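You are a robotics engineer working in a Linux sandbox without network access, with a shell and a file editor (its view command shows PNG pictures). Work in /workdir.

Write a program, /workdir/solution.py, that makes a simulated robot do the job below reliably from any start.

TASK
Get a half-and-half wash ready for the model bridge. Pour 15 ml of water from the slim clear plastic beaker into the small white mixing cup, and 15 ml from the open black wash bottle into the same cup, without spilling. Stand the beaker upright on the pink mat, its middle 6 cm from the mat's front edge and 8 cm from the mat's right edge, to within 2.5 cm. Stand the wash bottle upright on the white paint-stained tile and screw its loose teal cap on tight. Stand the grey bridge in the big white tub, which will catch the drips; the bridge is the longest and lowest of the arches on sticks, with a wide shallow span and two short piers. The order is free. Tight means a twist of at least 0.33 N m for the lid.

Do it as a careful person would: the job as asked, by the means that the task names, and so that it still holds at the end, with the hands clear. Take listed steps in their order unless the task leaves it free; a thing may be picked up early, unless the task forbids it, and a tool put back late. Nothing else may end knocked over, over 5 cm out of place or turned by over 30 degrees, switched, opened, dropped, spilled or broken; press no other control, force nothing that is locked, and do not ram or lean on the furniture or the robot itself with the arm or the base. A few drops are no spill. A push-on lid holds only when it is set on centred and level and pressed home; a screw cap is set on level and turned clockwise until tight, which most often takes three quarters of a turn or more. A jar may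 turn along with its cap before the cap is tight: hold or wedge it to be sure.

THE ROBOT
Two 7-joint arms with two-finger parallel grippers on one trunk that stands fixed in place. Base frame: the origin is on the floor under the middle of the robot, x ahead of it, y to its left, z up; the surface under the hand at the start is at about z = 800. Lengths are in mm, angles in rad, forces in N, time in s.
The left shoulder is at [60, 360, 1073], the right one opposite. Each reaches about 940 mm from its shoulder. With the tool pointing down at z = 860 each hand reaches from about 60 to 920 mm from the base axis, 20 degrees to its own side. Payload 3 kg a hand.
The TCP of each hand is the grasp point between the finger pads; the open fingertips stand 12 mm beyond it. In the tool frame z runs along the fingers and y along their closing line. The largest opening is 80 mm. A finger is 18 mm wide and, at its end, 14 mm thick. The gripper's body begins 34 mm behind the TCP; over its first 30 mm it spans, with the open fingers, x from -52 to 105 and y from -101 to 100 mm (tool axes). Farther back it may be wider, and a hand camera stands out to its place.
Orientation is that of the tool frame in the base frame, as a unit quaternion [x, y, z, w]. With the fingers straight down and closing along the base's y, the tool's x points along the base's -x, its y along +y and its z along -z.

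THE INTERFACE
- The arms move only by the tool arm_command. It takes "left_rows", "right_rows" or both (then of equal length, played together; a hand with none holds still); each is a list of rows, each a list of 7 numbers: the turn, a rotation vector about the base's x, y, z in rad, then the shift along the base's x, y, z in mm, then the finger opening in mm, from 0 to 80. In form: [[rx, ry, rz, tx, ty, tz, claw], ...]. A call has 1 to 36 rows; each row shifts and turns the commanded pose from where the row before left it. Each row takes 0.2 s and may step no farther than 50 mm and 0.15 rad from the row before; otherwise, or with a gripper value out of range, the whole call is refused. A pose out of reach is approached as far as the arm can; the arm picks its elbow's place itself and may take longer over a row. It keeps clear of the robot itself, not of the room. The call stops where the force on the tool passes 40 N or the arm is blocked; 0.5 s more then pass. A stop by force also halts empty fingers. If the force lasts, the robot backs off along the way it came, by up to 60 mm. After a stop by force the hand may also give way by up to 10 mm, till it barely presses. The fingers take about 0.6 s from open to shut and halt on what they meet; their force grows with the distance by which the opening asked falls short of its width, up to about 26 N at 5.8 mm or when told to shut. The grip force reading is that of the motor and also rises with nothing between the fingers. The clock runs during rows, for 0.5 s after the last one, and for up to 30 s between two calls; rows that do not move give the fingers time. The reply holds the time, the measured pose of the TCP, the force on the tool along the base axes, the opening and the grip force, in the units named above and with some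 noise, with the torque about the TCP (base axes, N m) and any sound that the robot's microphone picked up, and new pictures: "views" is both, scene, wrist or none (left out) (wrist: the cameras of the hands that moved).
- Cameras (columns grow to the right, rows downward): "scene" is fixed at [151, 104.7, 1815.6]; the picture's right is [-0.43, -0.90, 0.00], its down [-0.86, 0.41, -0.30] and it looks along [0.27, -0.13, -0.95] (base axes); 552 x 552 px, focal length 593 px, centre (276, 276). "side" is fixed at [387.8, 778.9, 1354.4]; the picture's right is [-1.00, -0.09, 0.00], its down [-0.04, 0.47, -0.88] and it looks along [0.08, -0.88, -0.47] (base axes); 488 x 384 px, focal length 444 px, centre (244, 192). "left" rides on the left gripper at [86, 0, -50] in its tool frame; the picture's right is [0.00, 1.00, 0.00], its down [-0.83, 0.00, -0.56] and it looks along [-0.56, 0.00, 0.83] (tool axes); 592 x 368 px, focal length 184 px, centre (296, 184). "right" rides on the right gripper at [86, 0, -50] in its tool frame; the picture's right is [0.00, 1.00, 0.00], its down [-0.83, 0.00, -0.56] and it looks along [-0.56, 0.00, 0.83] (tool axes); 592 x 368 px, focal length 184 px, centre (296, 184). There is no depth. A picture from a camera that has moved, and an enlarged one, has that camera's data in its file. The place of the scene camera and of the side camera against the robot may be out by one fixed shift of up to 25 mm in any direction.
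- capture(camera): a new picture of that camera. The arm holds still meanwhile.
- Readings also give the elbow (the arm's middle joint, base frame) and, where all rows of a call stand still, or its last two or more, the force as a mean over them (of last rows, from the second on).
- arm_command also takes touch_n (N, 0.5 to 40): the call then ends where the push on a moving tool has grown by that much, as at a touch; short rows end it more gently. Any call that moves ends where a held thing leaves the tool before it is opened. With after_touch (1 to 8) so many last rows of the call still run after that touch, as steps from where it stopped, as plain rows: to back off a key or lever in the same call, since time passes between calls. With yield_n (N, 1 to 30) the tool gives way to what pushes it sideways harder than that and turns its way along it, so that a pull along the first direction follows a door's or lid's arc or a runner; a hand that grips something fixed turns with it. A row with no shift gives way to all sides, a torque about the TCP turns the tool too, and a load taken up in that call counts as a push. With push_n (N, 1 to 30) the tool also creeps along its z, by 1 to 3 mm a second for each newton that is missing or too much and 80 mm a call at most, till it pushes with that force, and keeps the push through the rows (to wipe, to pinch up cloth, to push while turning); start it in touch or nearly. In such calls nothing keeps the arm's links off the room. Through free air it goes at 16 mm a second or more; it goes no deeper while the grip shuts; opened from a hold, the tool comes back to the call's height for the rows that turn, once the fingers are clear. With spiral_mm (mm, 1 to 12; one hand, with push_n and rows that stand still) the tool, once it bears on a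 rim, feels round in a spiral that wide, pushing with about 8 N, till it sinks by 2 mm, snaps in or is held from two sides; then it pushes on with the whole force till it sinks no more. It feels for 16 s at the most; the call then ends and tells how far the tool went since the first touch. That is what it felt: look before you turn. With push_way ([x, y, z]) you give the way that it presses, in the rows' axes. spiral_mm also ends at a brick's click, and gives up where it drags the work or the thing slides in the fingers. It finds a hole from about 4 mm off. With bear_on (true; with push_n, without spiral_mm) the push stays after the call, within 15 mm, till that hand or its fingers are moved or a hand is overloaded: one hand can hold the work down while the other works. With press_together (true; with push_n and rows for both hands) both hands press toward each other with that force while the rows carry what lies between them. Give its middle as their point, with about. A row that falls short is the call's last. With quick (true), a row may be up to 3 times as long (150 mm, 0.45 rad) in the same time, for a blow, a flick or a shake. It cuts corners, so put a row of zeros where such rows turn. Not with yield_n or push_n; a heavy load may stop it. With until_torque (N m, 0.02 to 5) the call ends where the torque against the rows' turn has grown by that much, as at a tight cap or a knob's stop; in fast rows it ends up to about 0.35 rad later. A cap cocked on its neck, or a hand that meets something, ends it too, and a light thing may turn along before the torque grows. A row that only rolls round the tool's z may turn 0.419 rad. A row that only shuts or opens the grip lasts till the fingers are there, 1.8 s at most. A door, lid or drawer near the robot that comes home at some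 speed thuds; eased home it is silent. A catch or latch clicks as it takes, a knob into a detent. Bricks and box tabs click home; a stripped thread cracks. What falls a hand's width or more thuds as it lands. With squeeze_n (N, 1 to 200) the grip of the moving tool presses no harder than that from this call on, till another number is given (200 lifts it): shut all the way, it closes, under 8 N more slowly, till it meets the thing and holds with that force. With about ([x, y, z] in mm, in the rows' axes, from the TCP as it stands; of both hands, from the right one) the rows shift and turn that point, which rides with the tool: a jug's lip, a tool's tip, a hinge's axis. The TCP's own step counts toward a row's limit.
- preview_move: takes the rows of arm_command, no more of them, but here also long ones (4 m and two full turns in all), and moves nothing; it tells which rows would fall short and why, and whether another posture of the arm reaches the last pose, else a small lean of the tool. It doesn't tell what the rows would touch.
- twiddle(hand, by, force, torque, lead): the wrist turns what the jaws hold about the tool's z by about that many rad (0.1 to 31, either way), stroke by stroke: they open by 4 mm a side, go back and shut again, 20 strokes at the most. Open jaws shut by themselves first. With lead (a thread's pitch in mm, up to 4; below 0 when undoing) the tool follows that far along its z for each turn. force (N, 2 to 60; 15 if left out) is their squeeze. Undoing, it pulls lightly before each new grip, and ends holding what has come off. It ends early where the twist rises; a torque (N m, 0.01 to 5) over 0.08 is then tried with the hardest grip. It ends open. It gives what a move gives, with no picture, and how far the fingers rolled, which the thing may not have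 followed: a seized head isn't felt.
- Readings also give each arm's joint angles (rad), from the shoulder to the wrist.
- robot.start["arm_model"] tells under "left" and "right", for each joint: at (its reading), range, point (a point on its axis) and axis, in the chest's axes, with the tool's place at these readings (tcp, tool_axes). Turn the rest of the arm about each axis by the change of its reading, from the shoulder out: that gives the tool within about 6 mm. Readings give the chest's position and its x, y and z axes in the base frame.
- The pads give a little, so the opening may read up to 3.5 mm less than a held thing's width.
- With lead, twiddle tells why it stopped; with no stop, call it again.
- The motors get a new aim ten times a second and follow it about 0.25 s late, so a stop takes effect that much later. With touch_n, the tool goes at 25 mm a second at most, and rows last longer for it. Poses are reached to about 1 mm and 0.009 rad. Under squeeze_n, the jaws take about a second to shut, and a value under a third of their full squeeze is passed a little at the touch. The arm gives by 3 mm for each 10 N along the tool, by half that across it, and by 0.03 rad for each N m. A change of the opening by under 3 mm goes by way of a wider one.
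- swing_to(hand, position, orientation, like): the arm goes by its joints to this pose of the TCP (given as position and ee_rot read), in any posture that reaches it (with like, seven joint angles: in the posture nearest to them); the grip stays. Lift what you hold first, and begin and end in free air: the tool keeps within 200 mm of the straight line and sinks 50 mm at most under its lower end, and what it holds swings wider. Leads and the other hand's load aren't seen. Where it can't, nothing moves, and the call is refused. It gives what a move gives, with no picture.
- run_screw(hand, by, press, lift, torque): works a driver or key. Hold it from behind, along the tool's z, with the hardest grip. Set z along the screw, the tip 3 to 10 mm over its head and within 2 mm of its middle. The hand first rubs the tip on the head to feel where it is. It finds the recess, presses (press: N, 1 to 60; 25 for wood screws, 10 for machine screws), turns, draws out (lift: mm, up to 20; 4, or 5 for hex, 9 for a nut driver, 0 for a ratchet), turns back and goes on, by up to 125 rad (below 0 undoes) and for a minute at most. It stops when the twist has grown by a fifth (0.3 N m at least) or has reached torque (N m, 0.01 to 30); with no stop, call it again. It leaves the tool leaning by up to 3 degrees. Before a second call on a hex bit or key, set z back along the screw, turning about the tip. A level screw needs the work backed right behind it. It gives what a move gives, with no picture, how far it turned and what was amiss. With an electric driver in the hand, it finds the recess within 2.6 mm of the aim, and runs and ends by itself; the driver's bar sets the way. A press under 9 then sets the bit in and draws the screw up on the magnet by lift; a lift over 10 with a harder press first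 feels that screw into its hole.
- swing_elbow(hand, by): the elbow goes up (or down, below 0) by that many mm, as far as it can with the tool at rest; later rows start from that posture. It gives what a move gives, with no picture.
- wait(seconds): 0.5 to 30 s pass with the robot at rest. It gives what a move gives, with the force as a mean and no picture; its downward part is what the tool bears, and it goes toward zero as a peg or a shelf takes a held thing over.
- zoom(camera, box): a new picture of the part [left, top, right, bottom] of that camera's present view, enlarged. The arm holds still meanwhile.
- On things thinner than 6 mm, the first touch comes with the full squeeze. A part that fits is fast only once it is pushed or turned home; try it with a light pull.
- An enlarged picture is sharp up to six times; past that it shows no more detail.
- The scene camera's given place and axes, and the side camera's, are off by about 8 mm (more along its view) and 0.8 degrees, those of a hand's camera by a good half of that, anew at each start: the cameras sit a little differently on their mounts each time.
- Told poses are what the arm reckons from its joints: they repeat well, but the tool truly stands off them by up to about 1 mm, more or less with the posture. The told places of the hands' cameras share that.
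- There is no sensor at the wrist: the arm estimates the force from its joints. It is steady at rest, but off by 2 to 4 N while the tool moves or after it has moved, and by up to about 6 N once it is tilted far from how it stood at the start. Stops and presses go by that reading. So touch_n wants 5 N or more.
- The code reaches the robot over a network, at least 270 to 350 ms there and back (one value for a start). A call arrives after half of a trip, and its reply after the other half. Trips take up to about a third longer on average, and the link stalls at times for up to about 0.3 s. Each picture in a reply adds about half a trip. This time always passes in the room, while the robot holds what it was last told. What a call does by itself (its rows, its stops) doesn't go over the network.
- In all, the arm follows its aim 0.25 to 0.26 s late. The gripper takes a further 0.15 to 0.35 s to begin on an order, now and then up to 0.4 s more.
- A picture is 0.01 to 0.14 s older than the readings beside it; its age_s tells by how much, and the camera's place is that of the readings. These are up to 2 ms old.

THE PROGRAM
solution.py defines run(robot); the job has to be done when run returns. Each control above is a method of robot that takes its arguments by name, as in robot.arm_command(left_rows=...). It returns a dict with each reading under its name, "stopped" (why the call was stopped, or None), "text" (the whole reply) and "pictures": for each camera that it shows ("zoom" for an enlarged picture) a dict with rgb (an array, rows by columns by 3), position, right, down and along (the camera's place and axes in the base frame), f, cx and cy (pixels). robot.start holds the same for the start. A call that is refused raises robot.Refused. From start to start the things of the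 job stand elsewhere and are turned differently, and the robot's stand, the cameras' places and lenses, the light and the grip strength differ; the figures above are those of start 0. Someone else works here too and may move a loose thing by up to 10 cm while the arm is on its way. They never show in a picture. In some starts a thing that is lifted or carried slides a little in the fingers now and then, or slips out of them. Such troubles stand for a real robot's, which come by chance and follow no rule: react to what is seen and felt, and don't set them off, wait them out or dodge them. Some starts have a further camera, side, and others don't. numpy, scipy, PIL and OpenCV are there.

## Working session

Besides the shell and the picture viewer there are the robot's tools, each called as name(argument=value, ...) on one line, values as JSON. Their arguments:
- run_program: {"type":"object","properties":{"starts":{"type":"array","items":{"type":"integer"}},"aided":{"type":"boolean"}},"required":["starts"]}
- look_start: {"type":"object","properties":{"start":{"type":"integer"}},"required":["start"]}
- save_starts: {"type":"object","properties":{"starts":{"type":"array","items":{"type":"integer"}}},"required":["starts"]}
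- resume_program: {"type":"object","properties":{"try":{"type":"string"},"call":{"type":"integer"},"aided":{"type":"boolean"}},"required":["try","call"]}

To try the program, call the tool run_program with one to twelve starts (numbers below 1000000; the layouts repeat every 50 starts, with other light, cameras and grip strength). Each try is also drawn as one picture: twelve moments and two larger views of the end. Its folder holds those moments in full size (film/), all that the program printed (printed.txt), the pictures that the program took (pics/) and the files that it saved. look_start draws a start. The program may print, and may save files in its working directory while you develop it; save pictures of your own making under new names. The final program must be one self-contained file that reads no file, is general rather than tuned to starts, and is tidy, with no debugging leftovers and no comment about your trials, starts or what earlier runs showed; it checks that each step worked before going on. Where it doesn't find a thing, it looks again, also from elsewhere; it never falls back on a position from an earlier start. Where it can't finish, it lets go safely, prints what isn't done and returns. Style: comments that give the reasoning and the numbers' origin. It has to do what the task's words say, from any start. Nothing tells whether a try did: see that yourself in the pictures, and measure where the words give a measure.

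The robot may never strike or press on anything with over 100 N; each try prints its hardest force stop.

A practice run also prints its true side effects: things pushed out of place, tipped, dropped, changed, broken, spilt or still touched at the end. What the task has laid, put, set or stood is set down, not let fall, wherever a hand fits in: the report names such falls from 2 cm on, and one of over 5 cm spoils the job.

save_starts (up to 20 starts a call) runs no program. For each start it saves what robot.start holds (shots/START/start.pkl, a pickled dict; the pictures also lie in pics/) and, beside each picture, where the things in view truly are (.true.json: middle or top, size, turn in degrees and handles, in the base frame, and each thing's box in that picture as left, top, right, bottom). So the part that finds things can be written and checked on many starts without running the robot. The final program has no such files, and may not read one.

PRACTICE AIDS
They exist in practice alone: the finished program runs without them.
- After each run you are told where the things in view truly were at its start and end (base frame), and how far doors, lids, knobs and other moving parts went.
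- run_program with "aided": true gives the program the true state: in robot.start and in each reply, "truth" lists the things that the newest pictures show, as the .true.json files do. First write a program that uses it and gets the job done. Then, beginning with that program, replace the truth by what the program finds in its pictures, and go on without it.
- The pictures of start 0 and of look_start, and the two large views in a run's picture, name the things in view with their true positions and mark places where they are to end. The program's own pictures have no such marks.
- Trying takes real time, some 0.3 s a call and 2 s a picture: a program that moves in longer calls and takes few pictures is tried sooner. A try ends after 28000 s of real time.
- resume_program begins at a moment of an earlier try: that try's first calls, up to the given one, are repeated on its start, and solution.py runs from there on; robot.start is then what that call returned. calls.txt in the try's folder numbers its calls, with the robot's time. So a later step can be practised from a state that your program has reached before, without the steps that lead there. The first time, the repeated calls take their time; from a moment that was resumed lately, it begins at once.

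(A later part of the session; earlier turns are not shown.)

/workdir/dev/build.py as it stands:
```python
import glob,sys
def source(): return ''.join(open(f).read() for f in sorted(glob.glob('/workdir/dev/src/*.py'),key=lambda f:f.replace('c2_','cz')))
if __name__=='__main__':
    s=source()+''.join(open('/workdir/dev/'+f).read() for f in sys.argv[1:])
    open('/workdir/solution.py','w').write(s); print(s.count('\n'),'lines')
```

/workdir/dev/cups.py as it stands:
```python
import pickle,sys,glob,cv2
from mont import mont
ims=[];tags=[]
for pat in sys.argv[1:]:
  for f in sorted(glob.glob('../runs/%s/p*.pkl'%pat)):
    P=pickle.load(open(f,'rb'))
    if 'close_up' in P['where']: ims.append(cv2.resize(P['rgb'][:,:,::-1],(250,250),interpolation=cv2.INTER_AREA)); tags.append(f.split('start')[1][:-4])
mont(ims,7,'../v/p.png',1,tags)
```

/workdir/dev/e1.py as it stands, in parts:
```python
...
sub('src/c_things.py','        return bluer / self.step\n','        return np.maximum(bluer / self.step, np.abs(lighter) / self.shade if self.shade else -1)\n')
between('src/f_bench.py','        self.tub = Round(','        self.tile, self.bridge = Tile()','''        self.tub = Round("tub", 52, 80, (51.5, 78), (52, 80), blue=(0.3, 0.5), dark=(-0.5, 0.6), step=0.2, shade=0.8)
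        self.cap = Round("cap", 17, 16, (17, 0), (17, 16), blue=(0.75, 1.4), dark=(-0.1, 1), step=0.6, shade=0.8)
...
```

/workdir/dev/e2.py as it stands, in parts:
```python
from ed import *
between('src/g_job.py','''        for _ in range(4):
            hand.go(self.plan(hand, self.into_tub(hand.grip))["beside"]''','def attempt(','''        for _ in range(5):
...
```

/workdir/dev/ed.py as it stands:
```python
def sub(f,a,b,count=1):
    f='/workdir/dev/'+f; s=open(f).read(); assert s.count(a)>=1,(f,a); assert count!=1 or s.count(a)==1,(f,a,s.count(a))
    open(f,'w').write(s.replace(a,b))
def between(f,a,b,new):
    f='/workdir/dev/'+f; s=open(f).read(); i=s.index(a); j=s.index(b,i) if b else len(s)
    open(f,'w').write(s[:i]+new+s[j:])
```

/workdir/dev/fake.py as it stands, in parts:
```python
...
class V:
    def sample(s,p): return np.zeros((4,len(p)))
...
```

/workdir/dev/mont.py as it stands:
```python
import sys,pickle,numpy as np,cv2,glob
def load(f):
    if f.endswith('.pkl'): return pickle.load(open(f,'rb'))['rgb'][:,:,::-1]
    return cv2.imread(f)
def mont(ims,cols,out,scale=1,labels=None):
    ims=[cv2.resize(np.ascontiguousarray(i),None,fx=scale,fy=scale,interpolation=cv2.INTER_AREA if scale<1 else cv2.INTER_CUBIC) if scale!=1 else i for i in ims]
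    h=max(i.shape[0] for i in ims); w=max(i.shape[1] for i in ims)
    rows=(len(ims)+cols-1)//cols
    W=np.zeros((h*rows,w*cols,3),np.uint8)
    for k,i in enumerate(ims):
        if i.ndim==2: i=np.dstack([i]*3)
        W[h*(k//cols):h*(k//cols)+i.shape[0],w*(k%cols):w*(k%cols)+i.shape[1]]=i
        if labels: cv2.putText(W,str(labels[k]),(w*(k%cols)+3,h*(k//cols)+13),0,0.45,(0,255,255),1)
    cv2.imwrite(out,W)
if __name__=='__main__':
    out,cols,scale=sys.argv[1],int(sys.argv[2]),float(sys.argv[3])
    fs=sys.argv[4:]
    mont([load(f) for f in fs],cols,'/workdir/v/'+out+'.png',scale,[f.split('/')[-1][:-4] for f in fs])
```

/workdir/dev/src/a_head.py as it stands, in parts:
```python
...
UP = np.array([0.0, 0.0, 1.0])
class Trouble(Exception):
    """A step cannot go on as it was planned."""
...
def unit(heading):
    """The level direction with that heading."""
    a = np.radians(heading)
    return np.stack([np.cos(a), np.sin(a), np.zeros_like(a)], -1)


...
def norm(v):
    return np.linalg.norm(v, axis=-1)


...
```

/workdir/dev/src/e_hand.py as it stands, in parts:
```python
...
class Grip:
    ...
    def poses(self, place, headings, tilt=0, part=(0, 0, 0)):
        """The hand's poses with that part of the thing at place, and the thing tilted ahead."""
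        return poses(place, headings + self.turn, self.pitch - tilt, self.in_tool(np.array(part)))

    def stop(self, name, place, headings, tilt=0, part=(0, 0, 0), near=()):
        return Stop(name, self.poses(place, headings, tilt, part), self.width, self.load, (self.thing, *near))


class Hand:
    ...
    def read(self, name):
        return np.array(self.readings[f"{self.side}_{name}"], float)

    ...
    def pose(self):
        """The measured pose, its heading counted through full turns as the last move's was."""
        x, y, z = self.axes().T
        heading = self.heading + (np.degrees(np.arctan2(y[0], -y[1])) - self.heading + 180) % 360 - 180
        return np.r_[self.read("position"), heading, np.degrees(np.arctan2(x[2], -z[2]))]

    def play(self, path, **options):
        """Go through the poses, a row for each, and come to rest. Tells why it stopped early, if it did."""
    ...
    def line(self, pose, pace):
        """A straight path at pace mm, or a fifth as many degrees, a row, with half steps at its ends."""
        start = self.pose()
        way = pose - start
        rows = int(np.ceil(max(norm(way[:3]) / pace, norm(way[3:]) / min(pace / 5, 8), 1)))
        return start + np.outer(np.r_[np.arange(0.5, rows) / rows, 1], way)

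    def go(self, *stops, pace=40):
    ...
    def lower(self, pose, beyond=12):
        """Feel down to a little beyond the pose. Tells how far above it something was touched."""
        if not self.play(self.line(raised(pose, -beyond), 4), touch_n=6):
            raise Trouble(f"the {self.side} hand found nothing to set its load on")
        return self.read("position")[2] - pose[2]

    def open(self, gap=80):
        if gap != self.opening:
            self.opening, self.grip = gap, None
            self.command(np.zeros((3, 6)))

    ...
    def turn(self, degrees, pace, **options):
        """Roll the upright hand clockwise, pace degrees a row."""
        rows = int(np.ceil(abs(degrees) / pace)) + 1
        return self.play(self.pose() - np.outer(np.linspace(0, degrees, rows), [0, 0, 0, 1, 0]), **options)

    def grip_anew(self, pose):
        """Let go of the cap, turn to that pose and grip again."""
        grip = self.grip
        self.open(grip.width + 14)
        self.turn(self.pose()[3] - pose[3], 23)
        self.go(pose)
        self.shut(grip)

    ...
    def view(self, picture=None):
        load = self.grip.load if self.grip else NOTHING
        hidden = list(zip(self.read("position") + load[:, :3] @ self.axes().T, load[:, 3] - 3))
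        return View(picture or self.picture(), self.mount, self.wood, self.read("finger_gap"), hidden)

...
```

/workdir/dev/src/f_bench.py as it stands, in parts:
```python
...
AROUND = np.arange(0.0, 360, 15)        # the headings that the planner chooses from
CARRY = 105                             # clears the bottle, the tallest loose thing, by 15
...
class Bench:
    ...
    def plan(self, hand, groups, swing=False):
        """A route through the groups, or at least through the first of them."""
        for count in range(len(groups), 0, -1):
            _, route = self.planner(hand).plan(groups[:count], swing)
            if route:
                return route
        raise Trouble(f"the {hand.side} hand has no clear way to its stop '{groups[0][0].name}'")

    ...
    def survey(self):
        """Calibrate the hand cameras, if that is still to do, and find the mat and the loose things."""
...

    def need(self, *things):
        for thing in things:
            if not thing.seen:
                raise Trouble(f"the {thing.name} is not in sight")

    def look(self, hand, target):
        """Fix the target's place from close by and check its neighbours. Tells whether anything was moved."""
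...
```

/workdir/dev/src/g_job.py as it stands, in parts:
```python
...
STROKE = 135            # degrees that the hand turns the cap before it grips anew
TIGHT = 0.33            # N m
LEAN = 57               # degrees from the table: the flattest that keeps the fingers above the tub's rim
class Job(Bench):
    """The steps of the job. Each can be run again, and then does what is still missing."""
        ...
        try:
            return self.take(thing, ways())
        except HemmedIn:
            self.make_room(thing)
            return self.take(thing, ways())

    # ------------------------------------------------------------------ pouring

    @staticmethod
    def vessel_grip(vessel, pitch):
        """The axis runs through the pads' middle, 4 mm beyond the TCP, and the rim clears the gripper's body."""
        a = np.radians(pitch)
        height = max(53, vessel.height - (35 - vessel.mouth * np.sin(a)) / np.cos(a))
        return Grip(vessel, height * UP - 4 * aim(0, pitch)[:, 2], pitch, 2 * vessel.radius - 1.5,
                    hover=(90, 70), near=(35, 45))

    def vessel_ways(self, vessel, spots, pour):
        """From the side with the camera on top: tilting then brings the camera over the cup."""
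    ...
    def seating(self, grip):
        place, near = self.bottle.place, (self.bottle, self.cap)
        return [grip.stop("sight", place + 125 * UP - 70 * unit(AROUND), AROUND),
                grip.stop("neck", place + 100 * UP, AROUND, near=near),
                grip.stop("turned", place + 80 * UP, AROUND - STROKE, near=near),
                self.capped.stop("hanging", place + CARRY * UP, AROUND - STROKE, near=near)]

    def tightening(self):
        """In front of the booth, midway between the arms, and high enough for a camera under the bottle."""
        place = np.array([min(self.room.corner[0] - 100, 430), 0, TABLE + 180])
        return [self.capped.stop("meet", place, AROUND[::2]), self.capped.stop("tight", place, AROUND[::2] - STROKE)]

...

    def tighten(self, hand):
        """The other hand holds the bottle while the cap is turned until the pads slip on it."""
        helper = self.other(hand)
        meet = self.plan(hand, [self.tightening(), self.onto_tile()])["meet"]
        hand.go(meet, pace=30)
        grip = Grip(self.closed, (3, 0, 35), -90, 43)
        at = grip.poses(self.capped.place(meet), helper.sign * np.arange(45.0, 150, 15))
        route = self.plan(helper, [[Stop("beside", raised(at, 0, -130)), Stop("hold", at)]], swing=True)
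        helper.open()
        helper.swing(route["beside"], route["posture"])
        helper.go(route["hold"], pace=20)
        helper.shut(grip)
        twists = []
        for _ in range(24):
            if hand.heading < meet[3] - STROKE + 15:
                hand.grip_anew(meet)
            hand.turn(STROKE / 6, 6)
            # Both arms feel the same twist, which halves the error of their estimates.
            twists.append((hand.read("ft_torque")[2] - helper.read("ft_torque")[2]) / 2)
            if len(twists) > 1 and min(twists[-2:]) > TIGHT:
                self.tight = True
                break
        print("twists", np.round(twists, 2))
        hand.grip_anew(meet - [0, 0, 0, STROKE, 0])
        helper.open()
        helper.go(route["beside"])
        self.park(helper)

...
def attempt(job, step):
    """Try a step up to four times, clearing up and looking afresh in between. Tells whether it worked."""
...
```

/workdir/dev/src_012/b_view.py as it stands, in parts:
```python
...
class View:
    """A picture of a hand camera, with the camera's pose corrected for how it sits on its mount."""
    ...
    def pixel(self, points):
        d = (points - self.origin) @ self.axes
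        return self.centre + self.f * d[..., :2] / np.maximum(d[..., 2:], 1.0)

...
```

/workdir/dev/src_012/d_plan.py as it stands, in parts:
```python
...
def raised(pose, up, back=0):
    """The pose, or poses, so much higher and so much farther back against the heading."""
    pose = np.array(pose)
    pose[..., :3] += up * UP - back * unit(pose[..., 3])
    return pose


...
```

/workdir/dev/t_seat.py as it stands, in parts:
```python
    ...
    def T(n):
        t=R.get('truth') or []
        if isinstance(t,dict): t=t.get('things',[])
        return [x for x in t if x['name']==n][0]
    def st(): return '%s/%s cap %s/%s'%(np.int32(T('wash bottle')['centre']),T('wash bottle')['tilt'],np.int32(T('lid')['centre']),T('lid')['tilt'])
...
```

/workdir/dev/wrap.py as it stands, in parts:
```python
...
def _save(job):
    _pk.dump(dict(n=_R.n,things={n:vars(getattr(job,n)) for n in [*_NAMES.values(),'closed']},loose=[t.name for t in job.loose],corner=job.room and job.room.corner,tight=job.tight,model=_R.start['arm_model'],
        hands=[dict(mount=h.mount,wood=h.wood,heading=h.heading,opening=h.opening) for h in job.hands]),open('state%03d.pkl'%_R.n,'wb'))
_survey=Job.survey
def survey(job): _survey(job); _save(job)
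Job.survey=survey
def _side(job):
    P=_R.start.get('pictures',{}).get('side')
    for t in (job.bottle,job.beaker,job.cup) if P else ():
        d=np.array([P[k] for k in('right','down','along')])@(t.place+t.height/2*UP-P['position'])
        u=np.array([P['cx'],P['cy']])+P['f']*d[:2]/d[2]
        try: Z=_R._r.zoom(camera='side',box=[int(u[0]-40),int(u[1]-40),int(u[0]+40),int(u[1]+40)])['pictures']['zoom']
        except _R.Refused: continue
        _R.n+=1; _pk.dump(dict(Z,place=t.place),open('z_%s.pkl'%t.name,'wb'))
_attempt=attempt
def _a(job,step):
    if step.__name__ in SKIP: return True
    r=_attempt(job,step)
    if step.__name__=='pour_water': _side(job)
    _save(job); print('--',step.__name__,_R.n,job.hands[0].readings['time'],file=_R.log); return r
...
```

resume_program(try="016_start155", call=100, aided=true)

```text
start 155: the program ran to its end; ended at 412 s after 54 calls; force stops 0; side effects: wash pot/cap is still touched; picture: runs/018_start155/film.png
truly, at the start (base frame, mm): water beaker middle [393.0, -92.0, 836.0], turned 89.0 degrees; mixing cup middle [415.0, -283.0, 821.0], turned 15.0 degrees; craft mat middle [850.0, 20.0, 792.0], turned -90.0 degrees; wash bottle middle [531.0, 191.0, 845.0], turned -9.0 degrees; palette tile middle [395.0, 36.0, 803.0], turned -151.0 degrees; low model bridge arch middle [821.0, 159.0, 810.0], turned -104.0 degrees; slop tub middle [346.0, 346.0, 840.0], turned 79.0 degrees; booth fan switch middle [756.0, 142.0, 1181.0], turned to -24.0 degrees (shut -24.0, open 24.0); booth light switch middle [770.0, 88.0, 1181.0], turned to 24.0 degrees (shut -24.0, open 24.0); left-hand brick wing wall middle [645.0, -174.0, 806.0], turned -87.0 degrees; right-hand brick wing wall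 middle [640.0, -105.0, 806.0], turned -93.0 degrees; lid middle [370.0, 170.0, 808.0], turned -90.0 degrees; flat paintbrush middle [705.0, -340.0, 806.0], turned 86.0 degrees; right-hand stone wing wall middle [645.0, -32.0, 806.0], turned -88.0 degrees; mixing cup middle [760.0, -390.0, 823.0], turned -70.0 degrees
truly, at the end (base frame, mm): water beaker middle [610.0, -368.0, 838.0], turned -166.0 degrees; mixing cup middle [415.0, -283.0, 821.0], turned 15.0 degrees; craft mat middle [850.0, 20.0, 792.0], turned -90.0 degrees; wash bottle middle [498.0, 201.0, 845.0], turned 118.0 degrees; palette tile middle [395.0, 36.0, 803.0], turned -151.0 degrees; low model bridge arch middle [821.0, 159.0, 810.0], turned -104.0 degrees; slop tub middle [346.0, 346.0, 840.0], turned 79.0 degrees; lid middle [504.0, 200.0, 910.0], turned -20.0 degrees; right-hand stone wing wall middle [645.0, -32.0, 806.0], turned -88.0 degrees; left-hand brick wing wall middle [782.0, 323.0, 811.0], turned -121.0 degrees; left-hand stone wing wall middle [737.0, 385.0, 811.0], turned -85.0 degrees; right-hand brick wing wall middle [640.0, -105.0, 806.0], turned -93.0 degrees; booth fan switch middle [756.0, 142.0, 1181.0], turned to -24.0 degrees (shut -24.0, open 24.0); booth light switch middle [770.0, 88.0, 1181.0], turned to 24.0 degrees (shut -24.0, open 24.0); airbrush middle [673.0, 550.0, 842.0], turned -90.0 degrees; left-hand stone wing wall middle [789.0, -27.0, 806.0], turned -94.0 degrees
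truly, parts that move: booth fan switch turns from -24 (shut) to 24 (open) degrees: -24 at the start, -24 to -24 on the way, -24 at the end; booth light switch turns from -24 (shut) to 24 (open) degrees: 24 at the start, 24 to 24 on the way, 24 at the end
tilt (0, 0) -5.5 [494 195 845]/0 cap [493 190 896]/14 None [494 196 845]/1 cap [494 197 893]/0 False 270.0
tilt (2, 0) -5.3 [494 196 845]/0 cap [493 188 896]/14 stopped in row 8 (le [494 196 845]/0 cap [494 194 897]/5 False 280.8
tilt (-2, 0) -6.8 [494 195 845]/0 cap [493 192 895]/14 None [495 198 845]/0 cap [495 199 891]/0 False 291.2
tilt (0, 2) -3.7 [495 198 845]/0 cap [496 191 898]/14 None [496 198 845]/1 cap [497 198 894]/0 False 301.1
tilt (0, -2) -4.8 [495 198 845]/0 cap [492 192 897]/14 stopped in row 10 (l [495 199 845]/0 cap [495 202 898]/1 True 311.0
tilt (3, 2) -4.2 [495 199 845]/0 cap [495 190 897]/14 None [496 198 845]/2 cap [496 196 894]/0 False 321.2
tilt (-3, -2) -2.4 [495 199 845]/0 cap [493 196 899]/14 None [494 201 846]/3 cap [493 204 896]/0 False 331.1
spiral [495. 199. 845.] (0, 2.2) -0.4 [ 1.   0.3 -0.4 -1.6  0.5] [496 199 845]/0 cap [496 202 898]/1 17.30000000000001 None ['the left tool went since the first touch: [0.1, 0.5, -0.1]']
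spiral [498. 198. 845.] (-2.5, 1) -0.3 [ 0.7  0.  -0.4  0.2  0. ] [499 198 845]/1 cap [497 199 898]/0 17.30000000000001 None ['the left tool went since the first touch: [0.0, -0.1, 0.0]']
spiral [500. 201. 845.] (2.5, -2) -0.4 [ 0.9 -0.6 -0.4 -0.1 -0.2] [501 201 845]/0 cap [504 199 898]/0 17.5 None ['the left tool went since the first touch: [0.3, 0.1, 0.0]']
```

```bash
cd /workdir/dev && python3 - <<'EOF'
from ed import *
between('t_seat.py','    for off in ((0,0),(2,0)','','''    for off in ((0,0),(0,-2),(0,2),(-3,0),(3,0),(0,-3.5),(0,3.5),(3,-2),(-3,2),(1,-1),(-2,-2),(4,1)):
        b=np.array(T('wash bottle')['centre']); top=np.r_[b[:2],890]+off[0]*unit(H)+off[1]*unit(H+90)
        P=lambda d,z,tilt: poses(top+(14.7+d)*unit(H)+z*UP,H,-tilt,(14.7,0,14.5))
        h.go(P(5,6,16))
        s=h.play(np.array([P(*r) for r in ((5,2,16),(5,-1,16),(5,-3,16),(5,-3,16),(2.5,-3,16),(0,-3,16),(-2,-3,16),(-4,-3,16),(-5,-3,16),(-5,-3,16),(-5,-3,12),(-5,-2.5,9),(-5,-2,6),(-5,-2,3),(-5,-2,0),(-4,-2,0),(-2,-3,0),(0,-3.5,0))])); c=st()
        t2=h.play(h.line(P(0,-6,0),4),touch_n=6)
        print('tilt',off,s and s[:20],c,bool(t2),(h.pose()-P(0,0,0))[2].round(1),R['left_force'],R['time'])
        h.go(np.r_[h.pose()[:2],915,H,0],pace=8)
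        if T('wash bottle')['centre'][2]>847: print('stuck'); return
''')
EOF
python3 build.py t_model.py t_seat.py
```

```text
1526 lines
```

resume_program(try="016_start155", call=100, aided=true)

```text
start 155: the program ran to its end; ended at 380 s after 49 calls; force stops 0; side effects: wash pot/cap is still touched; picture: runs/019_start155/film.png
truly, at the start (base frame, mm): water beaker middle [393.0, -92.0, 836.0], turned 89.0 degrees; mixing cup middle [415.0, -283.0, 821.0], turned 15.0 degrees; craft mat middle [850.0, 20.0, 792.0], turned -90.0 degrees; wash bottle middle [531.0, 191.0, 845.0], turned -9.0 degrees; palette tile middle [395.0, 36.0, 803.0], turned -151.0 degrees; low model bridge arch middle [821.0, 159.0, 810.0], turned -104.0 degrees; slop tub middle [346.0, 346.0, 840.0], turned 79.0 degrees; booth fan switch middle [756.0, 142.0, 1181.0], turned to -24.0 degrees (shut -24.0, open 24.0); booth light switch middle [770.0, 88.0, 1181.0], turned to 24.0 degrees (shut -24.0, open 24.0); left-hand brick wing wall middle [645.0, -174.0, 806.0], turned -87.0 degrees; right-hand brick wing wall middle [640.0, -105.0, 806.0], turned -93.0 degrees; lid middle [370.0, 170.0, 808.0], turned -90.0 degrees; flat paintbrush middle [705.0, -340.0, 806.0], turned 86.0 degrees; right-hand stone wing wall middle [645.0, -32.0, 806.0], turned -88.0 degrees; mixing cup middle [760.0, -390.0, 823.0], turned -70.0 degrees
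truly, at the end (base frame, mm): water beaker middle [610.0, -368.0, 838.0], turned -166.0 degrees; mixing cup middle [415.0, -283.0, 821.0], turned 15.0 degrees; craft mat middle [850.0, 20.0, 792.0], turned -90.0 degrees; wash bottle middle [494.0, 197.0, 845.0], turned 37.0 degrees; palette tile middle [395.0, 36.0, 803.0], turned -151.0 degrees; low model bridge arch middle [821.0, 159.0, 810.0], turned -104.0 degrees; slop tub middle [346.0, 346.0, 840.0], turned 79.0 degrees; lid middle [494.0, 194.0, 909.0], turned -60.0 degrees; right-hand stone wing wall middle [645.0, -32.0, 806.0], turned -88.0 degrees; left-hand brick wing wall middle [782.0, 323.0, 811.0], turned -121.0 degrees; left-hand stone wing wall middle [737.0, 385.0, 811.0], turned -85.0 degrees; right-hand brick wing wall middle [640.0, -105.0, 806.0], turned -93.0 degrees; booth fan switch middle [756.0, 142.0, 1181.0], turned to -24.0 degrees (shut -24.0, open 24.0); booth light switch middle [770.0, 88.0, 1181.0], turned to 24.0 degrees (shut -24.0, open 24.0); left-hand stone wing wall middle [789.0, -27.0, 806.0], turned -94.0 degrees; airbrush middle [673.0, 550.0, 842.0], turned -90.0 degrees
truly, parts that move: booth fan switch turns from -24 (shut) to 24 (open) degrees: -24 at the start, -24 to -24 on the way, -24 at the end; booth light switch turns from -24 (shut) to 24 (open) degrees: 24 at the start, 24 to 24 on the way, 24 at the end
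tilt (0, 0) None [494 196 845]/0 cap [494 197 895]/0 False -6.7 [0.1, -1.9, 0.7] 269.4
tilt (0, -2) None [494 196 845]/1 cap [492 197 894]/0 False -5.1 [-0.5, -0.1, 0.3] 279.0
tilt (0, 2) None [495 196 845]/0 cap [496 196 895]/0 False -5.6 [2.1, -2.4, -0.8] 288.8
tilt (-3, 0) None [494 197 845]/2 cap [495 200 895]/0 False -5.6 [0.1, -1.9, -0.5] 298.8
tilt (3, 0) None [494 195 845]/1 cap [493 194 895]/0 False -6.4 [0.1, 0.0, 0.8] 308.7
tilt (0, -3.5) None [495 198 845]/2 cap [491 197 898]/0 True -0.2 [1.2, 0.5, 1.2] 318.8
tilt (0, 3.5) None [495 196 845]/1 cap [497 196 895]/0 False -5.2 [1.6, -1.6, -1.3] 328.4
tilt (3, -2) None [493 196 845]/2 cap [492 194 895]/0 False -6.4 [0.9, -1.0, 0.3] 338.2
tilt (-3, 2) None [495 197 845]/1 cap [496 199 895]/0 False -6.0 [0.2, 0.0, 1.6] 348.5
tilt (1, -1) None [494 197 845]/0 cap [493 197 894]/0 False -5.5 [2.1, 0.8, 1.1] 358.4
tilt (-2, -2) None [493 198 846]/2 cap [492 200 894]/0 False -6.4 [-1.2, -0.4, 0.4] 368.2
tilt (4, 1) None [494 196 845]/1 cap [494 194 896]/0 False -5.8 [0.8, 1.1, -0.1] 378.2
```

```bash
cd /workdir/dev && for s in 156 164 165 159; do echo == $s; grep "tighten" ../runs/016_start$s/log.txt | grep -v "park\|swing" | sed -e "s/ q \[[^]]*\]//" -e 's/close_bottle.//; s/tighten.//' | cut -c1-175; done
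```

```text
== 156
111 go l 270.2 [430.1, -0.2, 1072.0] F [1.2, -0.3, -0.6] T 0.03 0.15 g 33.0 29.3  BOTTLE[ 429    0 1025]-121.0/0 CAP[ 428    0 1066]60.0/0
113 go r 278.5 [431.8, -1.9, 1015.3] F [2.6, 1.2, -4.6] T 0.07 0.29 g 79.9 0.1 
114 shut r 280.5 [431.6, -2.3, 1014.9] F [1.7, -1.0, -5.1] T 0.06 0.29 g 42.2 28.8  BOTTLE[ 429    0 1025]-121.0/1 CAP[ 429    0 1066]60.0/1
115 turn l 282.6 [430.6, -0.4, 1071.7] F [1.1, 0.4, -0.7] T 0.62 -0.06 g 33.0 29.1 
116 turn l 284.7 [430.0, -0.3, 1072.0] F [0.1, -1.3, -2.5] T 0.62 -0.07 g 32.7 28.5  BOTTLE[ 430    0 1025]-122.0/0 CAP[ 430    0 1066]33.0/0
117 grip_anew/open l 286.5 [430.0, -0.3, 1072.0] F [0.3, -0.8, -0.2] T 0.08 0.52 g 46.5 0.0  BOTTLE[ 430    0 1025]-121.0/1 CAP[ 430    0 1065]35.0/1
118 grip_anew/turn l 288.6 [430.0, -0.4, 1072.1] F [-0.5, -0.6, -0.9] T 0.01 0.54 g 46.5 0.0 
119 grip_anew/go l 290.1 [430.4, 0.2, 1072.0] F [0.1, 0.1, 0.2] T -0.02 0.63 g 46.5 0.1 
120 grip_anew/shut l 292.1 [430.4, 0.2, 1072.0] F [0.0, 0.0, 0.6] T -0.05 0.69 g 33.0 28.9 
121 open r 294.0 [432.2, -2.0, 1014.9] F [4.3, 3.3, -3.2] T -0.04 0.69 g 79.9 0.1 
122 go r 296.0 [524.5, -94.0, 1014.8] F [2.3, 2.8, -4.0] T 0.01 0.53 g 79.9 0.0 
== 164
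184 go l 421.2 [430.1, 0.5, 1072.5] F [1.8, -0.9, -2.0] T -0.02 -0.1 g 32.5 43.0  BOTTLE[ 430    1 1026]131.0/1 CAP[ 430    0 1066]-89.0/1
186 go r 429.2 [431.1, -2.8, 1014.7] F [1.5, 0.5, 0.8] T 0.03 0.48 g 80.1 0.0 
187 shut r 431.5 [431.2, -2.6, 1014.6] F [2.1, 1.0, 0.6] T 0.15 0.6 g 42.4 41.3 
188 turn l 433.6 [430.8, -0.0, 1071.8] F [0.9, 1.1, -1.6] T 0.62 -0.09 g 32.5 43.0 
189 turn l 435.7 [430.1, -0.2, 1071.6] F [0.6, 1.0, -0.7] T 0.59 -0.28 g 32.8 43.1  BOTTLE[ 430    0 1025]130.0/0
190 grip_anew/open l 437.3 [430.3, -0.1, 1071.8] F [1.4, 1.5, -0.7] T -0.12 0.44 g 46.8 0.1  CAP[ 430    0 1065]-115.0/0
191 grip_anew/turn l 439.3 [430.2, -0.1, 1071.8] F [1.0, 1.4, 0.8] T 0.0 0.51 g 46.8 0.0 
192 grip_anew/go l 440.9 [430.2, -0.0, 1071.8] F [0.8, 1.7, 0.5] T -0.05 0.49 g 46.8 0.1 
193 grip_anew/shut l 442.9 [430.3, 0.2, 1071.7] F [1.6, 0.8, 0.6] T 0.03 0.48 g 32.5 42.6 
194 open r 444.8 [431.3, -2.5, 1014.5] F [1.3, 1.3, 0.0] T -0.02 0.44 g 80.1 0.0 
195 go r 446.9 [496.2, -115.8, 1015.3] F [2.2, 1.7, -0.2] T 0.01 0.51 g 80.1 0.1 
== 165
107 go l 256.9 [429.7, 0.2, 1072.0] F [-0.2, 0.8, -1.6] T -0.01 0.04 g 32.6 28.8  BOTTLE[ 429    0 1027]72.0/1 CAP[ 430    0 1068]166.0/1
109 go r 265.4 [430.3, -2.4, 1015.2] F [5.1, -2.5, -2.6] T 0.01 0.22 g 79.7 0.1 
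110 shut r 267.7 [430.6, -2.4, 1015.2] F [4.9, -1.8, -2.3] T -0.01 0.2 g 42.6 29.4 
111 turn l 269.8 [430.0, 0.2, 1071.9] F [-0.9, 0.4, -0.3] T 0.7 -0.53 g 32.6 28.5 
112 turn l 272.1 [429.2, -0.7, 1072.1] F [-1.8, -1.3, -0.7] T 0.65 -0.45 g 32.6 29.0  BOTTLE[ 430   -1 1027]60.0/0 CAP[ 430   -1 1068]128.0/0
113 grip_anew/open l 274.8 [429.5, -2.0, 1071.4] F [-1.1, 2.4, 1.0] T 0.1 0.15 g 46.7 0.0 
114 grip_anew/turn l 276.9 [430.0, 0.1, 1072.0] F [-0.9, -0.1, 0.7] T 0.08 0.11 g 46.7 0.0 
115 grip_anew/go l 278.4 [430.0, -0.0, 1072.1] F [-1.0, 0.5, -0.4] T 0.02 0.14 g 46.7 0.0 
116 grip_anew/shut l 280.5 [429.6, -0.7, 1072.1] F [-2.5, -0.6, 0.0] T -0.06 0.23 g 32.6 29.1 
117 open r 282.4 [430.6, -2.8, 1015.1] F [4.3, -1.2, -2.1] T 0.02 0.25 g 80.0 0.1  BOTTLE[ 430   -1 1026]61.0/0
118 go r 284.5 [496.3, -115.0, 1015.1] F [4.0, -1.4, -2.0] T 0.01 0.14 g 80.0 0.1 
== 159
112 go l 268.4 [430.6, -0.4, 1071.7] F [0.0, 0.8, -0.2] T -0.04 -0.06 g 32.5 39.5  BOTTLE[ 432    0 1026]26.0/0 CAP[ 432    0 1066]-45.0/0
114 go r 275.6 [432.6, -1.9, 1014.7] F [1.7, -0.8, -0.2] T -0.16 0.25 g 80.0 0.0 
115 shut r 277.9 [432.8, -1.9, 1014.6] F [2.8, 1.2, 0.2] T -0.12 0.21 g 42.2 40.1 
116 turn l 280.0 [430.3, -0.5, 1071.2] F [-1.9, -0.2, -0.2] T 0.5 -0.34 g 32.5 40.1  CAP[ 431   -1 1066]-67.0/1
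117 turn l 282.1 [429.3, 0.7, 1071.4] F [-1.1, 3.3, -2.2] T 0.85 -0.78 g 32.8 40.1  BOTTLE[ 429    1 1026]12.0/0 CAP[ 430    1 1066]-85.0/0
118 grip_anew/open l 284.0 [430.1, -0.4, 1071.8] F [0.4, 1.5, -0.1] T -0.14 0.08 g 46.7 0.0  BOTTLE[ 428    2 1025]14.0/0
119 grip_anew/turn l 286.0 [430.5, -0.4, 1071.3] F [0.2, 0.5, -0.1] T -0.09 0.34 g 46.7 0.0 
120 grip_anew/go l 287.5 [429.6, 0.1, 1072.3] F [0.3, 0.8, -0.4] T -0.05 0.34 g 46.7 0.0 
121 grip_anew/shut l 289.6 [429.6, 0.3, 1072.2] F [-2.1, 4.7, -0.4] T -0.02 0.18 g 32.4 39.9  BOTTLE[ 430    1 1025]14.0/1 CAP[ 430    1 1066]-83.0/1
122 open r 291.5 [432.6, -2.4, 1015.0] F [1.9, -0.1, -0.4] T -0.03 0.27 g 79.9 0.1 
123 go r 293.5 [524.0, -94.1, 1015.0] F [-0.3, -0.2, 0.4] T -0.05 0.12 g 79.9 0.0 
```

```bash
cd /workdir/dev && cat > e4.py <<'EOF'
from ed import *
between('src/g_job.py','''    @staticmethod
    def seat(''','    def tighten(','''    def seat(self, hand, heading):
        """Put the cap over the neck, which leaves it under 1 mm of play.

        It is hooked on as by hand: tipped, its low side goes down beyond the neck and is drawn back,
        so that the neck settles into its curve. Then it is levelled and sinks by 9 mm.
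        """
        grip, top = hand.grip, self.bottle.place + self.bottle.height * UP
        # (beyond the neck, above its rim, tilt) of the low side; the bottle rocks by 3 degrees at most.
        beyond, above, tilt = np.array([(5, 8, 16), (5, 2, 16), (5, -1, 16), (5, -3, 16), (5, -3, 16), (2.5, -3, 16),
                                        (0, -3, 16), (-2, -3, 16), (-4, -3, 16), (-5, -3, 16), (-5, -3, 16),
                                        (-5, -3, 12), (-5, -2.5, 9), (-5, -2, 6), (-5, -2, 3), (-5, -2, 0),
                                        (-4, -2, 0), (-2, -3, 0), (0, -3, 0)]).T
        for aside in (0, 2.5, -2.5, 0):
            middle = top + aside * unit(heading + 90)
            edge = middle + np.outer(CAP_BORE + beyond, unit(heading)) + np.outer(above, UP)
            path, rim = grip.poses(edge, heading, tilt, (CAP_BORE, 0, 0)), grip.poses(middle, heading)
            hand.go(raised(rim, 12), path[0], pace=25)
            if not hand.play(path[1:]) and hand.lower(rim, 16) < -4.5:
                return rim
        raise Trouble("the cap does not sink over the bottle's neck")

    def start_thread(self, hand):
        """Set the cap on and turn it by more than a full turn, after which the bottle hangs by it."""
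        grip = hand.grip
        for _ in range(4):
            route = self.plan(hand, [self.seating(grip), self.tightening()])
            hand.go(route["sight"])
            if self.look(hand, self.bottle):
                continue
            rim, place = self.seat(hand, route["neck"][3]), self.bottle.place
            self.note_cap(True, place)
            hand.grip = self.capped
            for stroke in range(3):
                if stroke:
                    hand.grip_anew(np.r_[rim[:2], hand.pose()[2], rim[3:]])
                hand.turn(STROKE, 17, push_n=8)           # the push also keeps the bottle from turning along
            hand.go(raised(hand.pose(), 20), pace=8)
            foot = place + 21 * unit(hand.heading + np.arange(-40, 41, 10)) + 4 * UP
            if np.median(hand.view().sample(foot)[1]) < 0.25:       # bare bench where its foot stood
                hand.go(raised(hand.pose(), CARRY - 20), pace=20)
                return
            self.note_cap(False, place)
            hand.grip = grip
            hand.go(raised(hand.pose(), 25))
        raise Trouble("the cap does not take the thread")

''')
sub('src/g_job.py','TIGHT = 0.33            # N m','TIGHT = 0.33 + 0.12     # N m: as asked, and the most by which the upright hand\'s reading errs\nCAP_BORE = 14.7         # its inner radius')
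between('src/g_job.py','            # Both arms feel the same twist','            if len(twists) > 1','''            twists.append(hand.read("ft_torque")[2])
''')
sub('src/g_job.py','''                grip.stop("neck", place + 100 * UP, AROUND, near=near),
''','''                grip.stop("tipped", place + 100 * UP, AROUND, 16, near=near),
                grip.stop("neck", place + 90 * UP, AROUND, near=near),
''')
sub('src/f_bench.py','''    def need(self, *things):''','''    def note_cap(self, on, place):
        """With the cap on, it and the bottle are one thing to find and to keep clear of."""
        self.loose[2:-2] = [self.closed] if on else [self.cap, self.bottle]
        self.cap.place = self.bottle.place = self.closed.place = None
        bottle = self.closed if on else self.bottle
        bottle.place, bottle.seen = place, True

    def need(self, *things):''')
# wrapper: beaker zoom before pouring, too
sub('wrap.py',"def survey(job): _survey(job); _save(job)","def survey(job):\n    _survey(job); _save(job)\n    if job.surveys==1: _side(job,[job.beaker],'0')")
sub('wrap.py',"def _side(job):","def _side(job,things,tag):")
sub('wrap.py',"for t in (job.bottle,job.beaker,job.cup) if P else ():","for t in things if P else ():\n        if t.place is None: continue")
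sub('wrap.py',"'z_%s.pkl'%t.name","'z_%s%s.pkl'%(t.name,tag)")
sub('wrap.py',"'pour_water': _side(job)","'pour_water': _side(job,[job.beaker],'1')")
EOF
python3 e4.py; cat > t_water.py <<'EOF'

def _run(robot):
    job=Job(robot); attempt(job,job.pour_water)
EOF
python3 build.py wrap.py t_water.py
```

```text
1598 lines
```

run_program(starts=[156,164,165], aided=true)

```text
start 156: the program ran to its end; ended at 127 s after 53 calls; force stops 0; side effects: none; picture: runs/020_start156/film.png
truly, at the start (base frame, mm): water beaker middle [442.0, -125.0, 836.0], turned 78.0 degrees; mixing cup middle [379.0, -287.0, 821.0], turned -20.0 degrees; craft mat middle [900.0, 20.0, 792.0], turned -90.0 degrees; wash bottle middle [555.0, -75.0, 845.0], turned -109.0 degrees; palette tile middle [467.0, 88.0, 803.0], turned -92.0 degrees; low model bridge arch middle [871.0, 159.0, 810.0], turned -104.0 degrees; slop tub middle [519.0, 403.0, 840.0], turned 27.0 degrees; booth fan switch middle [806.0, 142.0, 1181.0], turned to -24.0 degrees (shut -24.0, open 24.0); booth light switch middle [820.0, 88.0, 1181.0], turned to 24.0 degrees (shut -24.0, open 24.0); flat paintbrush middle [755.0, -340.0, 806.0], turned 86.0 degrees; left-hand brick wing wall middle [695.0, -174.0, 806.0], turned -87.0 degrees; mixing cup middle [810.0, -390.0, 823.0], turned -70.0 degrees; lid middle [420.0, 170.0, 808.0], turned -90.0 degrees; right-hand brick wing wall middle [690.0, -104.0, 806.0], turned -93.0 degrees; airbrush trigger middle [717.0, 550.0, 893.0], slid to -0.0 (shut 0.0, open 4.0); left-hand stone wing wall middle [787.0, 385.0, 811.0], turned -85.0 degrees
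truly, at the end (base frame, mm): water beaker middle [658.0, -370.0, 838.0], turned 64.0 degrees; mixing cup middle [379.0, -287.0, 821.0], turned -20.0 degrees; craft mat middle [900.0, 20.0, 792.0], turned -90.0 degrees; wash bottle middle [555.0, -75.0, 845.0], turned -109.0 degrees; palette tile middle [467.0, 88.0, 803.0], turned -92.0 degrees; low model bridge arch middle [871.0, 159.0, 810.0], turned -104.0 degrees; slop tub middle [519.0, 403.0, 840.0], turned 27.0 degrees
truly, parts that move: booth fan switch turns from -24 (shut) to 24 (open) degrees: -24 at the start, -24 to -24 on the way, -24 at the end; booth light switch turns from -24 (shut) to 24 (open) degrees: 24 at the start, 24 to 24 on the way, 24 at the end; airbrush trigger slides from 0 (shut) to 4 (open) mm: -0 at the start, -0 to -0 on the way, -0 at the end
dip beaker 51.39 5.9
dip beaker 54.84 12.83
dip beaker 54.75 18.13

start 164: the program ran to its end; ended at 130 s after 55 calls; force stops 0; side effects: none; picture: runs/020_start164/film.png
truly, at the start (base frame, mm): water beaker middle [388.0, -282.0, 836.0], turned -29.0 degrees; mixing cup middle [561.0, -260.0, 821.0], turned 177.0 degrees; craft mat middle [900.0, 170.0, 792.0], turned -90.0 degrees; wash bottle middle [521.0, 222.0, 845.0], turned -52.0 degrees; palette tile middle [444.0, 6.0, 803.0], turned -106.0 degrees; low model bridge arch middle [872.0, 309.0, 810.0], turned -104.0 degrees; slop tub middle [419.0, 472.0, 840.0], turned -174.0 degrees; booth fan switch middle [806.0, 292.0, 1181.0], turned to -24.0 degrees (shut -24.0, open 24.0); flat paintbrush middle [755.0, -190.0, 806.0], turned 86.0 degrees; left-hand brick wing wall middle [695.0, -24.0, 806.0], turned -87.0 degrees; booth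 light switch middle [820.0, 238.0, 1181.0], turned to 24.0 degrees (shut -24.0, open 24.0); mixing cup middle [810.0, -240.0, 823.0], turned -70.0 degrees; lid middle [420.0, 320.0, 808.0], turned -90.0 degrees; right-hand brick wing wall middle [690.0, 45.0, 806.0], turned -93.0 degrees; left-hand brick wing wall middle [842.0, -38.0, 806.0], turned -92.0 degrees; rinse jar middle [860.0, -370.0, 842.0], turned -90.0 degrees
truly, at the end (base frame, mm): water beaker middle [661.0, -220.0, 838.0], turned 32.0 degrees; mixing cup middle [561.0, -260.0, 821.0], turned 177.0 degrees; craft mat middle [900.0, 170.0, 792.0], turned -90.0 degrees; wash bottle middle [521.0, 222.0, 845.0], turned -52.0 degrees; palette tile middle [444.0, 6.0, 803.0], turned -106.0 degrees; low model bridge arch middle [872.0, 309.0, 810.0], turned -104.0 degrees; slop tub middle [419.0, 472.0, 840.0], turned -174.0 degrees
truly, parts that move: booth fan switch turns from -24 (shut) to 24 (open) degrees: -24 at the start, -24 to -24 on the way, -24 at the end; booth light switch turns from -24 (shut) to 24 (open) degrees: 24 at the start, 24 to 24 on the way, 24 at the end; top bench drawer unit drawer slides from 0 (shut) to 475 (open) mm: 0 at the start, 0 to 0 on the way, 0 at the end
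dip beaker 51.39 7.0
dip beaker 54.23 13.24
dip beaker 53.96 14.06
dip beaker 54.3 15.32

start 165: the program ran to its end; ended at 136 s after 55 calls; force stops 0; side effects: none; picture: runs/020_start165/film.png
truly, at the start (base frame, mm): water beaker middle [563.0, -257.0, 836.0], turned 9.0 degrees; mixing cup middle [431.0, -153.0, 821.0], turned -61.0 degrees; craft mat middle [900.0, 20.0, 792.0], turned -90.0 degrees; wash bottle middle [484.0, 83.0, 845.0], turned -39.0 degrees; palette tile middle [426.0, -35.0, 803.0], turned 101.0 degrees; low model bridge arch middle [871.0, 159.0, 810.0], turned -104.0 degrees; slop tub middle [439.0, 459.0, 840.0], turned -78.0 degrees; lid middle [420.0, 170.0, 808.0], turned -90.0 degrees; booth fan switch middle [806.0, 142.0, 1181.0], turned to -24.0 degrees (shut -24.0, open 24.0); booth light switch middle [820.0, 88.0, 1181.0], turned to 24.0 degrees (shut -24.0, open 24.0); left-hand brick wing wall middle [695.0, -174.0, 806.0], turned -87.0 degrees; right-hand brick wing wall middle [690.0, -104.0, 806.0], turned -93.0 degrees; flat paintbrush middle [755.0, -340.0, 806.0], turned 86.0 degrees; right-hand stone wing wall middle [695.0, -32.0, 806.0], turned -88.0 degrees
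truly, at the end (base frame, mm): water beaker middle [661.0, -368.0, 838.0], turned -35.0 degrees; mixing cup middle [431.0, -153.0, 821.0], turned -61.0 degrees; craft mat middle [900.0, 20.0, 792.0], turned -90.0 degrees; wash bottle middle [484.0, 83.0, 845.0], turned -39.0 degrees; palette tile middle [426.0, -35.0, 803.0], turned 101.0 degrees; low model bridge arch middle [871.0, 159.0, 810.0], turned -104.0 degrees; slop tub middle [439.0, 459.0, 840.0], turned -78.0 degrees
truly, parts that move: booth fan switch turns from -24 (shut) to 24 (open) degrees: -24 at the start, -24 to -24 on the way, -24 at the end; booth light switch turns from -24 (shut) to 24 (open) degrees: 24 at the start, 24 to 24 on the way, 24 at the end; airbrush trigger slides from 0 (shut) to 4 (open) mm: -0 at the start, -0 to -0 on the way, -0 at the end
dip beaker 51.39 7.18
dip beaker 54.13 13.03
dip beaker 54.04 13.65
dip beaker 54.82 14.9
```

```bash
cd /workdir/dev && cat > zz.py <<'EOF'
import pickle,sys,glob,cv2
from build import source
exec(source())
from mont import mont
ims=[];tags=[]
for f in sorted(glob.glob('../runs/%s/z_beaker*.pkl'%sys.argv[1])):
    Z=pickle.load(open(f,'rb')); v=View(Z,np.zeros(6)); p=Z['place']; d=p-v.origin; h=np.degrees(np.arctan2(d[1],d[0])); S=8
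    u,z=np.meshgrid(np.arange(-36,36,1/4),np.arange(85,-18,-1/S)); uv=v.pixel(p+u[...,None]*unit(h-90)+z[...,None]*UP).astype(np.float32)
    ims.append(cv2.remap(Z['rgb'],uv,None,cv2.INTER_CUBIC)[:,:,::-1].copy()); tags.append(f.split('start')[1][:3]+' el%.0f d%.0f'%(np.degrees(np.arcsin(-d[2]/norm(d))),norm(d)))
mont(ims,6,'../v/p.png',1,tags)
EOF
python3 zz.py '020*'; cp ../v/p.png ../v/q.png; python3 cups.py '020*'; grep -h "pour.*HELD" ../runs/020_start156/log.txt
```

```text
36 pour/look/picture r  HELD [-0.8  0.3  0.1] tilt 30/30
38 pour/look/picture r  HELD [-0.6  0.4  0.8] tilt 30/30
40 pour_water/pour/close_up r  HELD [-0.8 -0.1  0.4] tilt 30/30
42 pour_water/pour/close_up r  HELD [-0.3  0.6  0.6] tilt 30/30
44 pour_water/pour/close_up r  HELD [ 0.1 -0.1  0.7] tilt 30/30
```

View /workdir/v/q.png

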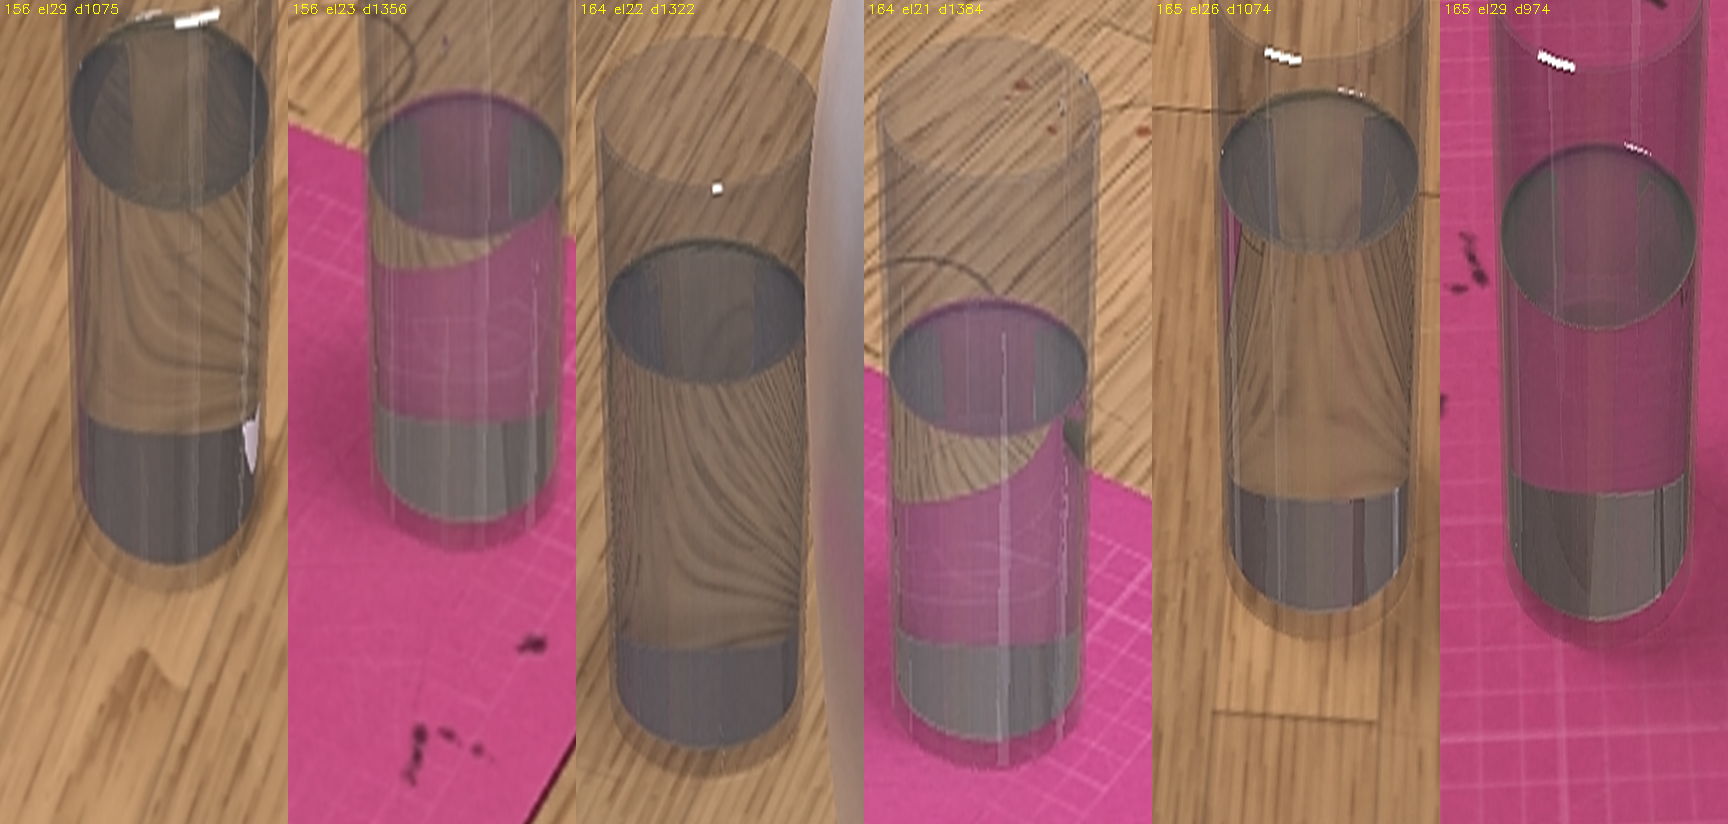

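```bash
cd /workdir/dev && cat > ps.py <<'EOF'
import pickle,glob,sys
from build import source
exec(source())
np.set_printoptions(precision=2,suppress=True,linewidth=170)
for d in sorted(glob.glob('../runs/%s'%sys.argv[1])):
  print(d[-12:],end=': ')
  for f in sorted(glob.glob(d+'/p*.pkl')):
    P=pickle.load(open(f,'rb'))
    if 'pour' in P['where'] and P['grip'][0]=='beaker':
        st=P['state']; s=P['side']; x,y,z=Rotation.from_quat(st[s+'_ee_rot']).as_matrix().T
        print('%.2f'%(P['grip'][2]-np.degrees(np.arctan2(x[2],-z[2]))),'t%.1f'%st['time'],end=' | '); q=st[s+'_joint angles']
  print(np.array(q))
EOF
python3 ps.py '020*'; python3 ps.py '016_start15*'; grep "pour_water/pour " ../runs/020_start156/log.txt | cut -c1-150
```

```text
020_start156: 29.84 t77.4 | 30.20 t80.2 | 30.06 t87.9 | 29.84 t95.4 | 29.84 t103.0 | [0.02 0.16 0.14 2.4  0.07 1.14 0.12]
020_start164: 29.76 t75.2 | 30.08 t78.0 | 30.16 t85.6 | 30.01 t93.2 | 30.20 t100.9 | 29.70 t108.6 | [ 0.25  0.52  0.14  1.85 -0.42  1.28 -0.44]
020_start165: 30.15 t78.3 | 30.15 t81.3 | 29.75 t89.1 | 29.92 t96.9 | 29.92 t104.7 | 30.00 t112.4 | [0.12 0.33 0.21 2.17 0.26 1.14 0.43]
016_start152: 29.84 t166.3 | 30.10 t168.9 | 30.27 t176.3 | 30.05 t183.8 | 29.84 t191.3 | 30.11 t198.7 | [-1.3   0.48  1.47  2.54 -0.63  1.26  0.19]
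016_start154: 30.13 t152.8 | 30.12 t155.5 | 29.77 t163.1 | 30.22 t170.6 | [ 0.22  0.38 -0.18  2.09  0.65  1.05  0.66]
016_start155: 30.29 t167.5 | 30.03 t170.4 | 30.03 t178.0 | 29.94 t185.7 | 30.13 t193.4 | 29.78 t201.1 | 30.03 t208.8 | [ 0.16  0.25  0.07  2.27 -0.04  1.19 -0.01]
016_start156: 29.89 t155.9 | 30.17 t158.7 | 30.25 t166.3 | 29.67 t173.9 | 30.09 t181.5 | [-1.67 -1.19  1.58  2.47  1.23  1.82 -0.18]
016_start158: 30.10 t165.8 | 30.07 t168.8 | 30.06 t176.4 | 29.75 t184.1 | [ 0.33  0.26 -0.09  2.29  0.73  0.92  0.74]
016_start159: 29.77 t145.7 | 30.05 t148.5 | 30.19 t156.2 | 29.95 t164.0 | 29.93 t171.7 | 29.83 t179.4 | [0.14 0.16 0.16 2.41 0.   1.14 0.04]
39 pour_water/pour r 87.9 [430.1, -286.1, 875.4] q [0.01, 0.16, 0.15, 2.4, 0.07, 1.14, 0.12] F [0.4, 2.2, -2.9] T 0.04 0.15 g 53.1 28.8  BEAKER[ 437 -
41 pour_water/pour r 95.4 [430.7, -285.4, 875.5] q [0.01, 0.16, 0.15, 2.4, 0.07, 1.14, 0.12] F [0.1, 2.6, -2.6] T 0.05 0.23 g 53.1 28.9 
43 pour_water/pour r 103.0 [430.1, -286.1, 874.6] q [0.02, 0.16, 0.14, 2.4, 0.07, 1.14, 0.12] F [1.0, 2.3, -1.9] T 0.03 0.21 g 53.1 28.5 
```

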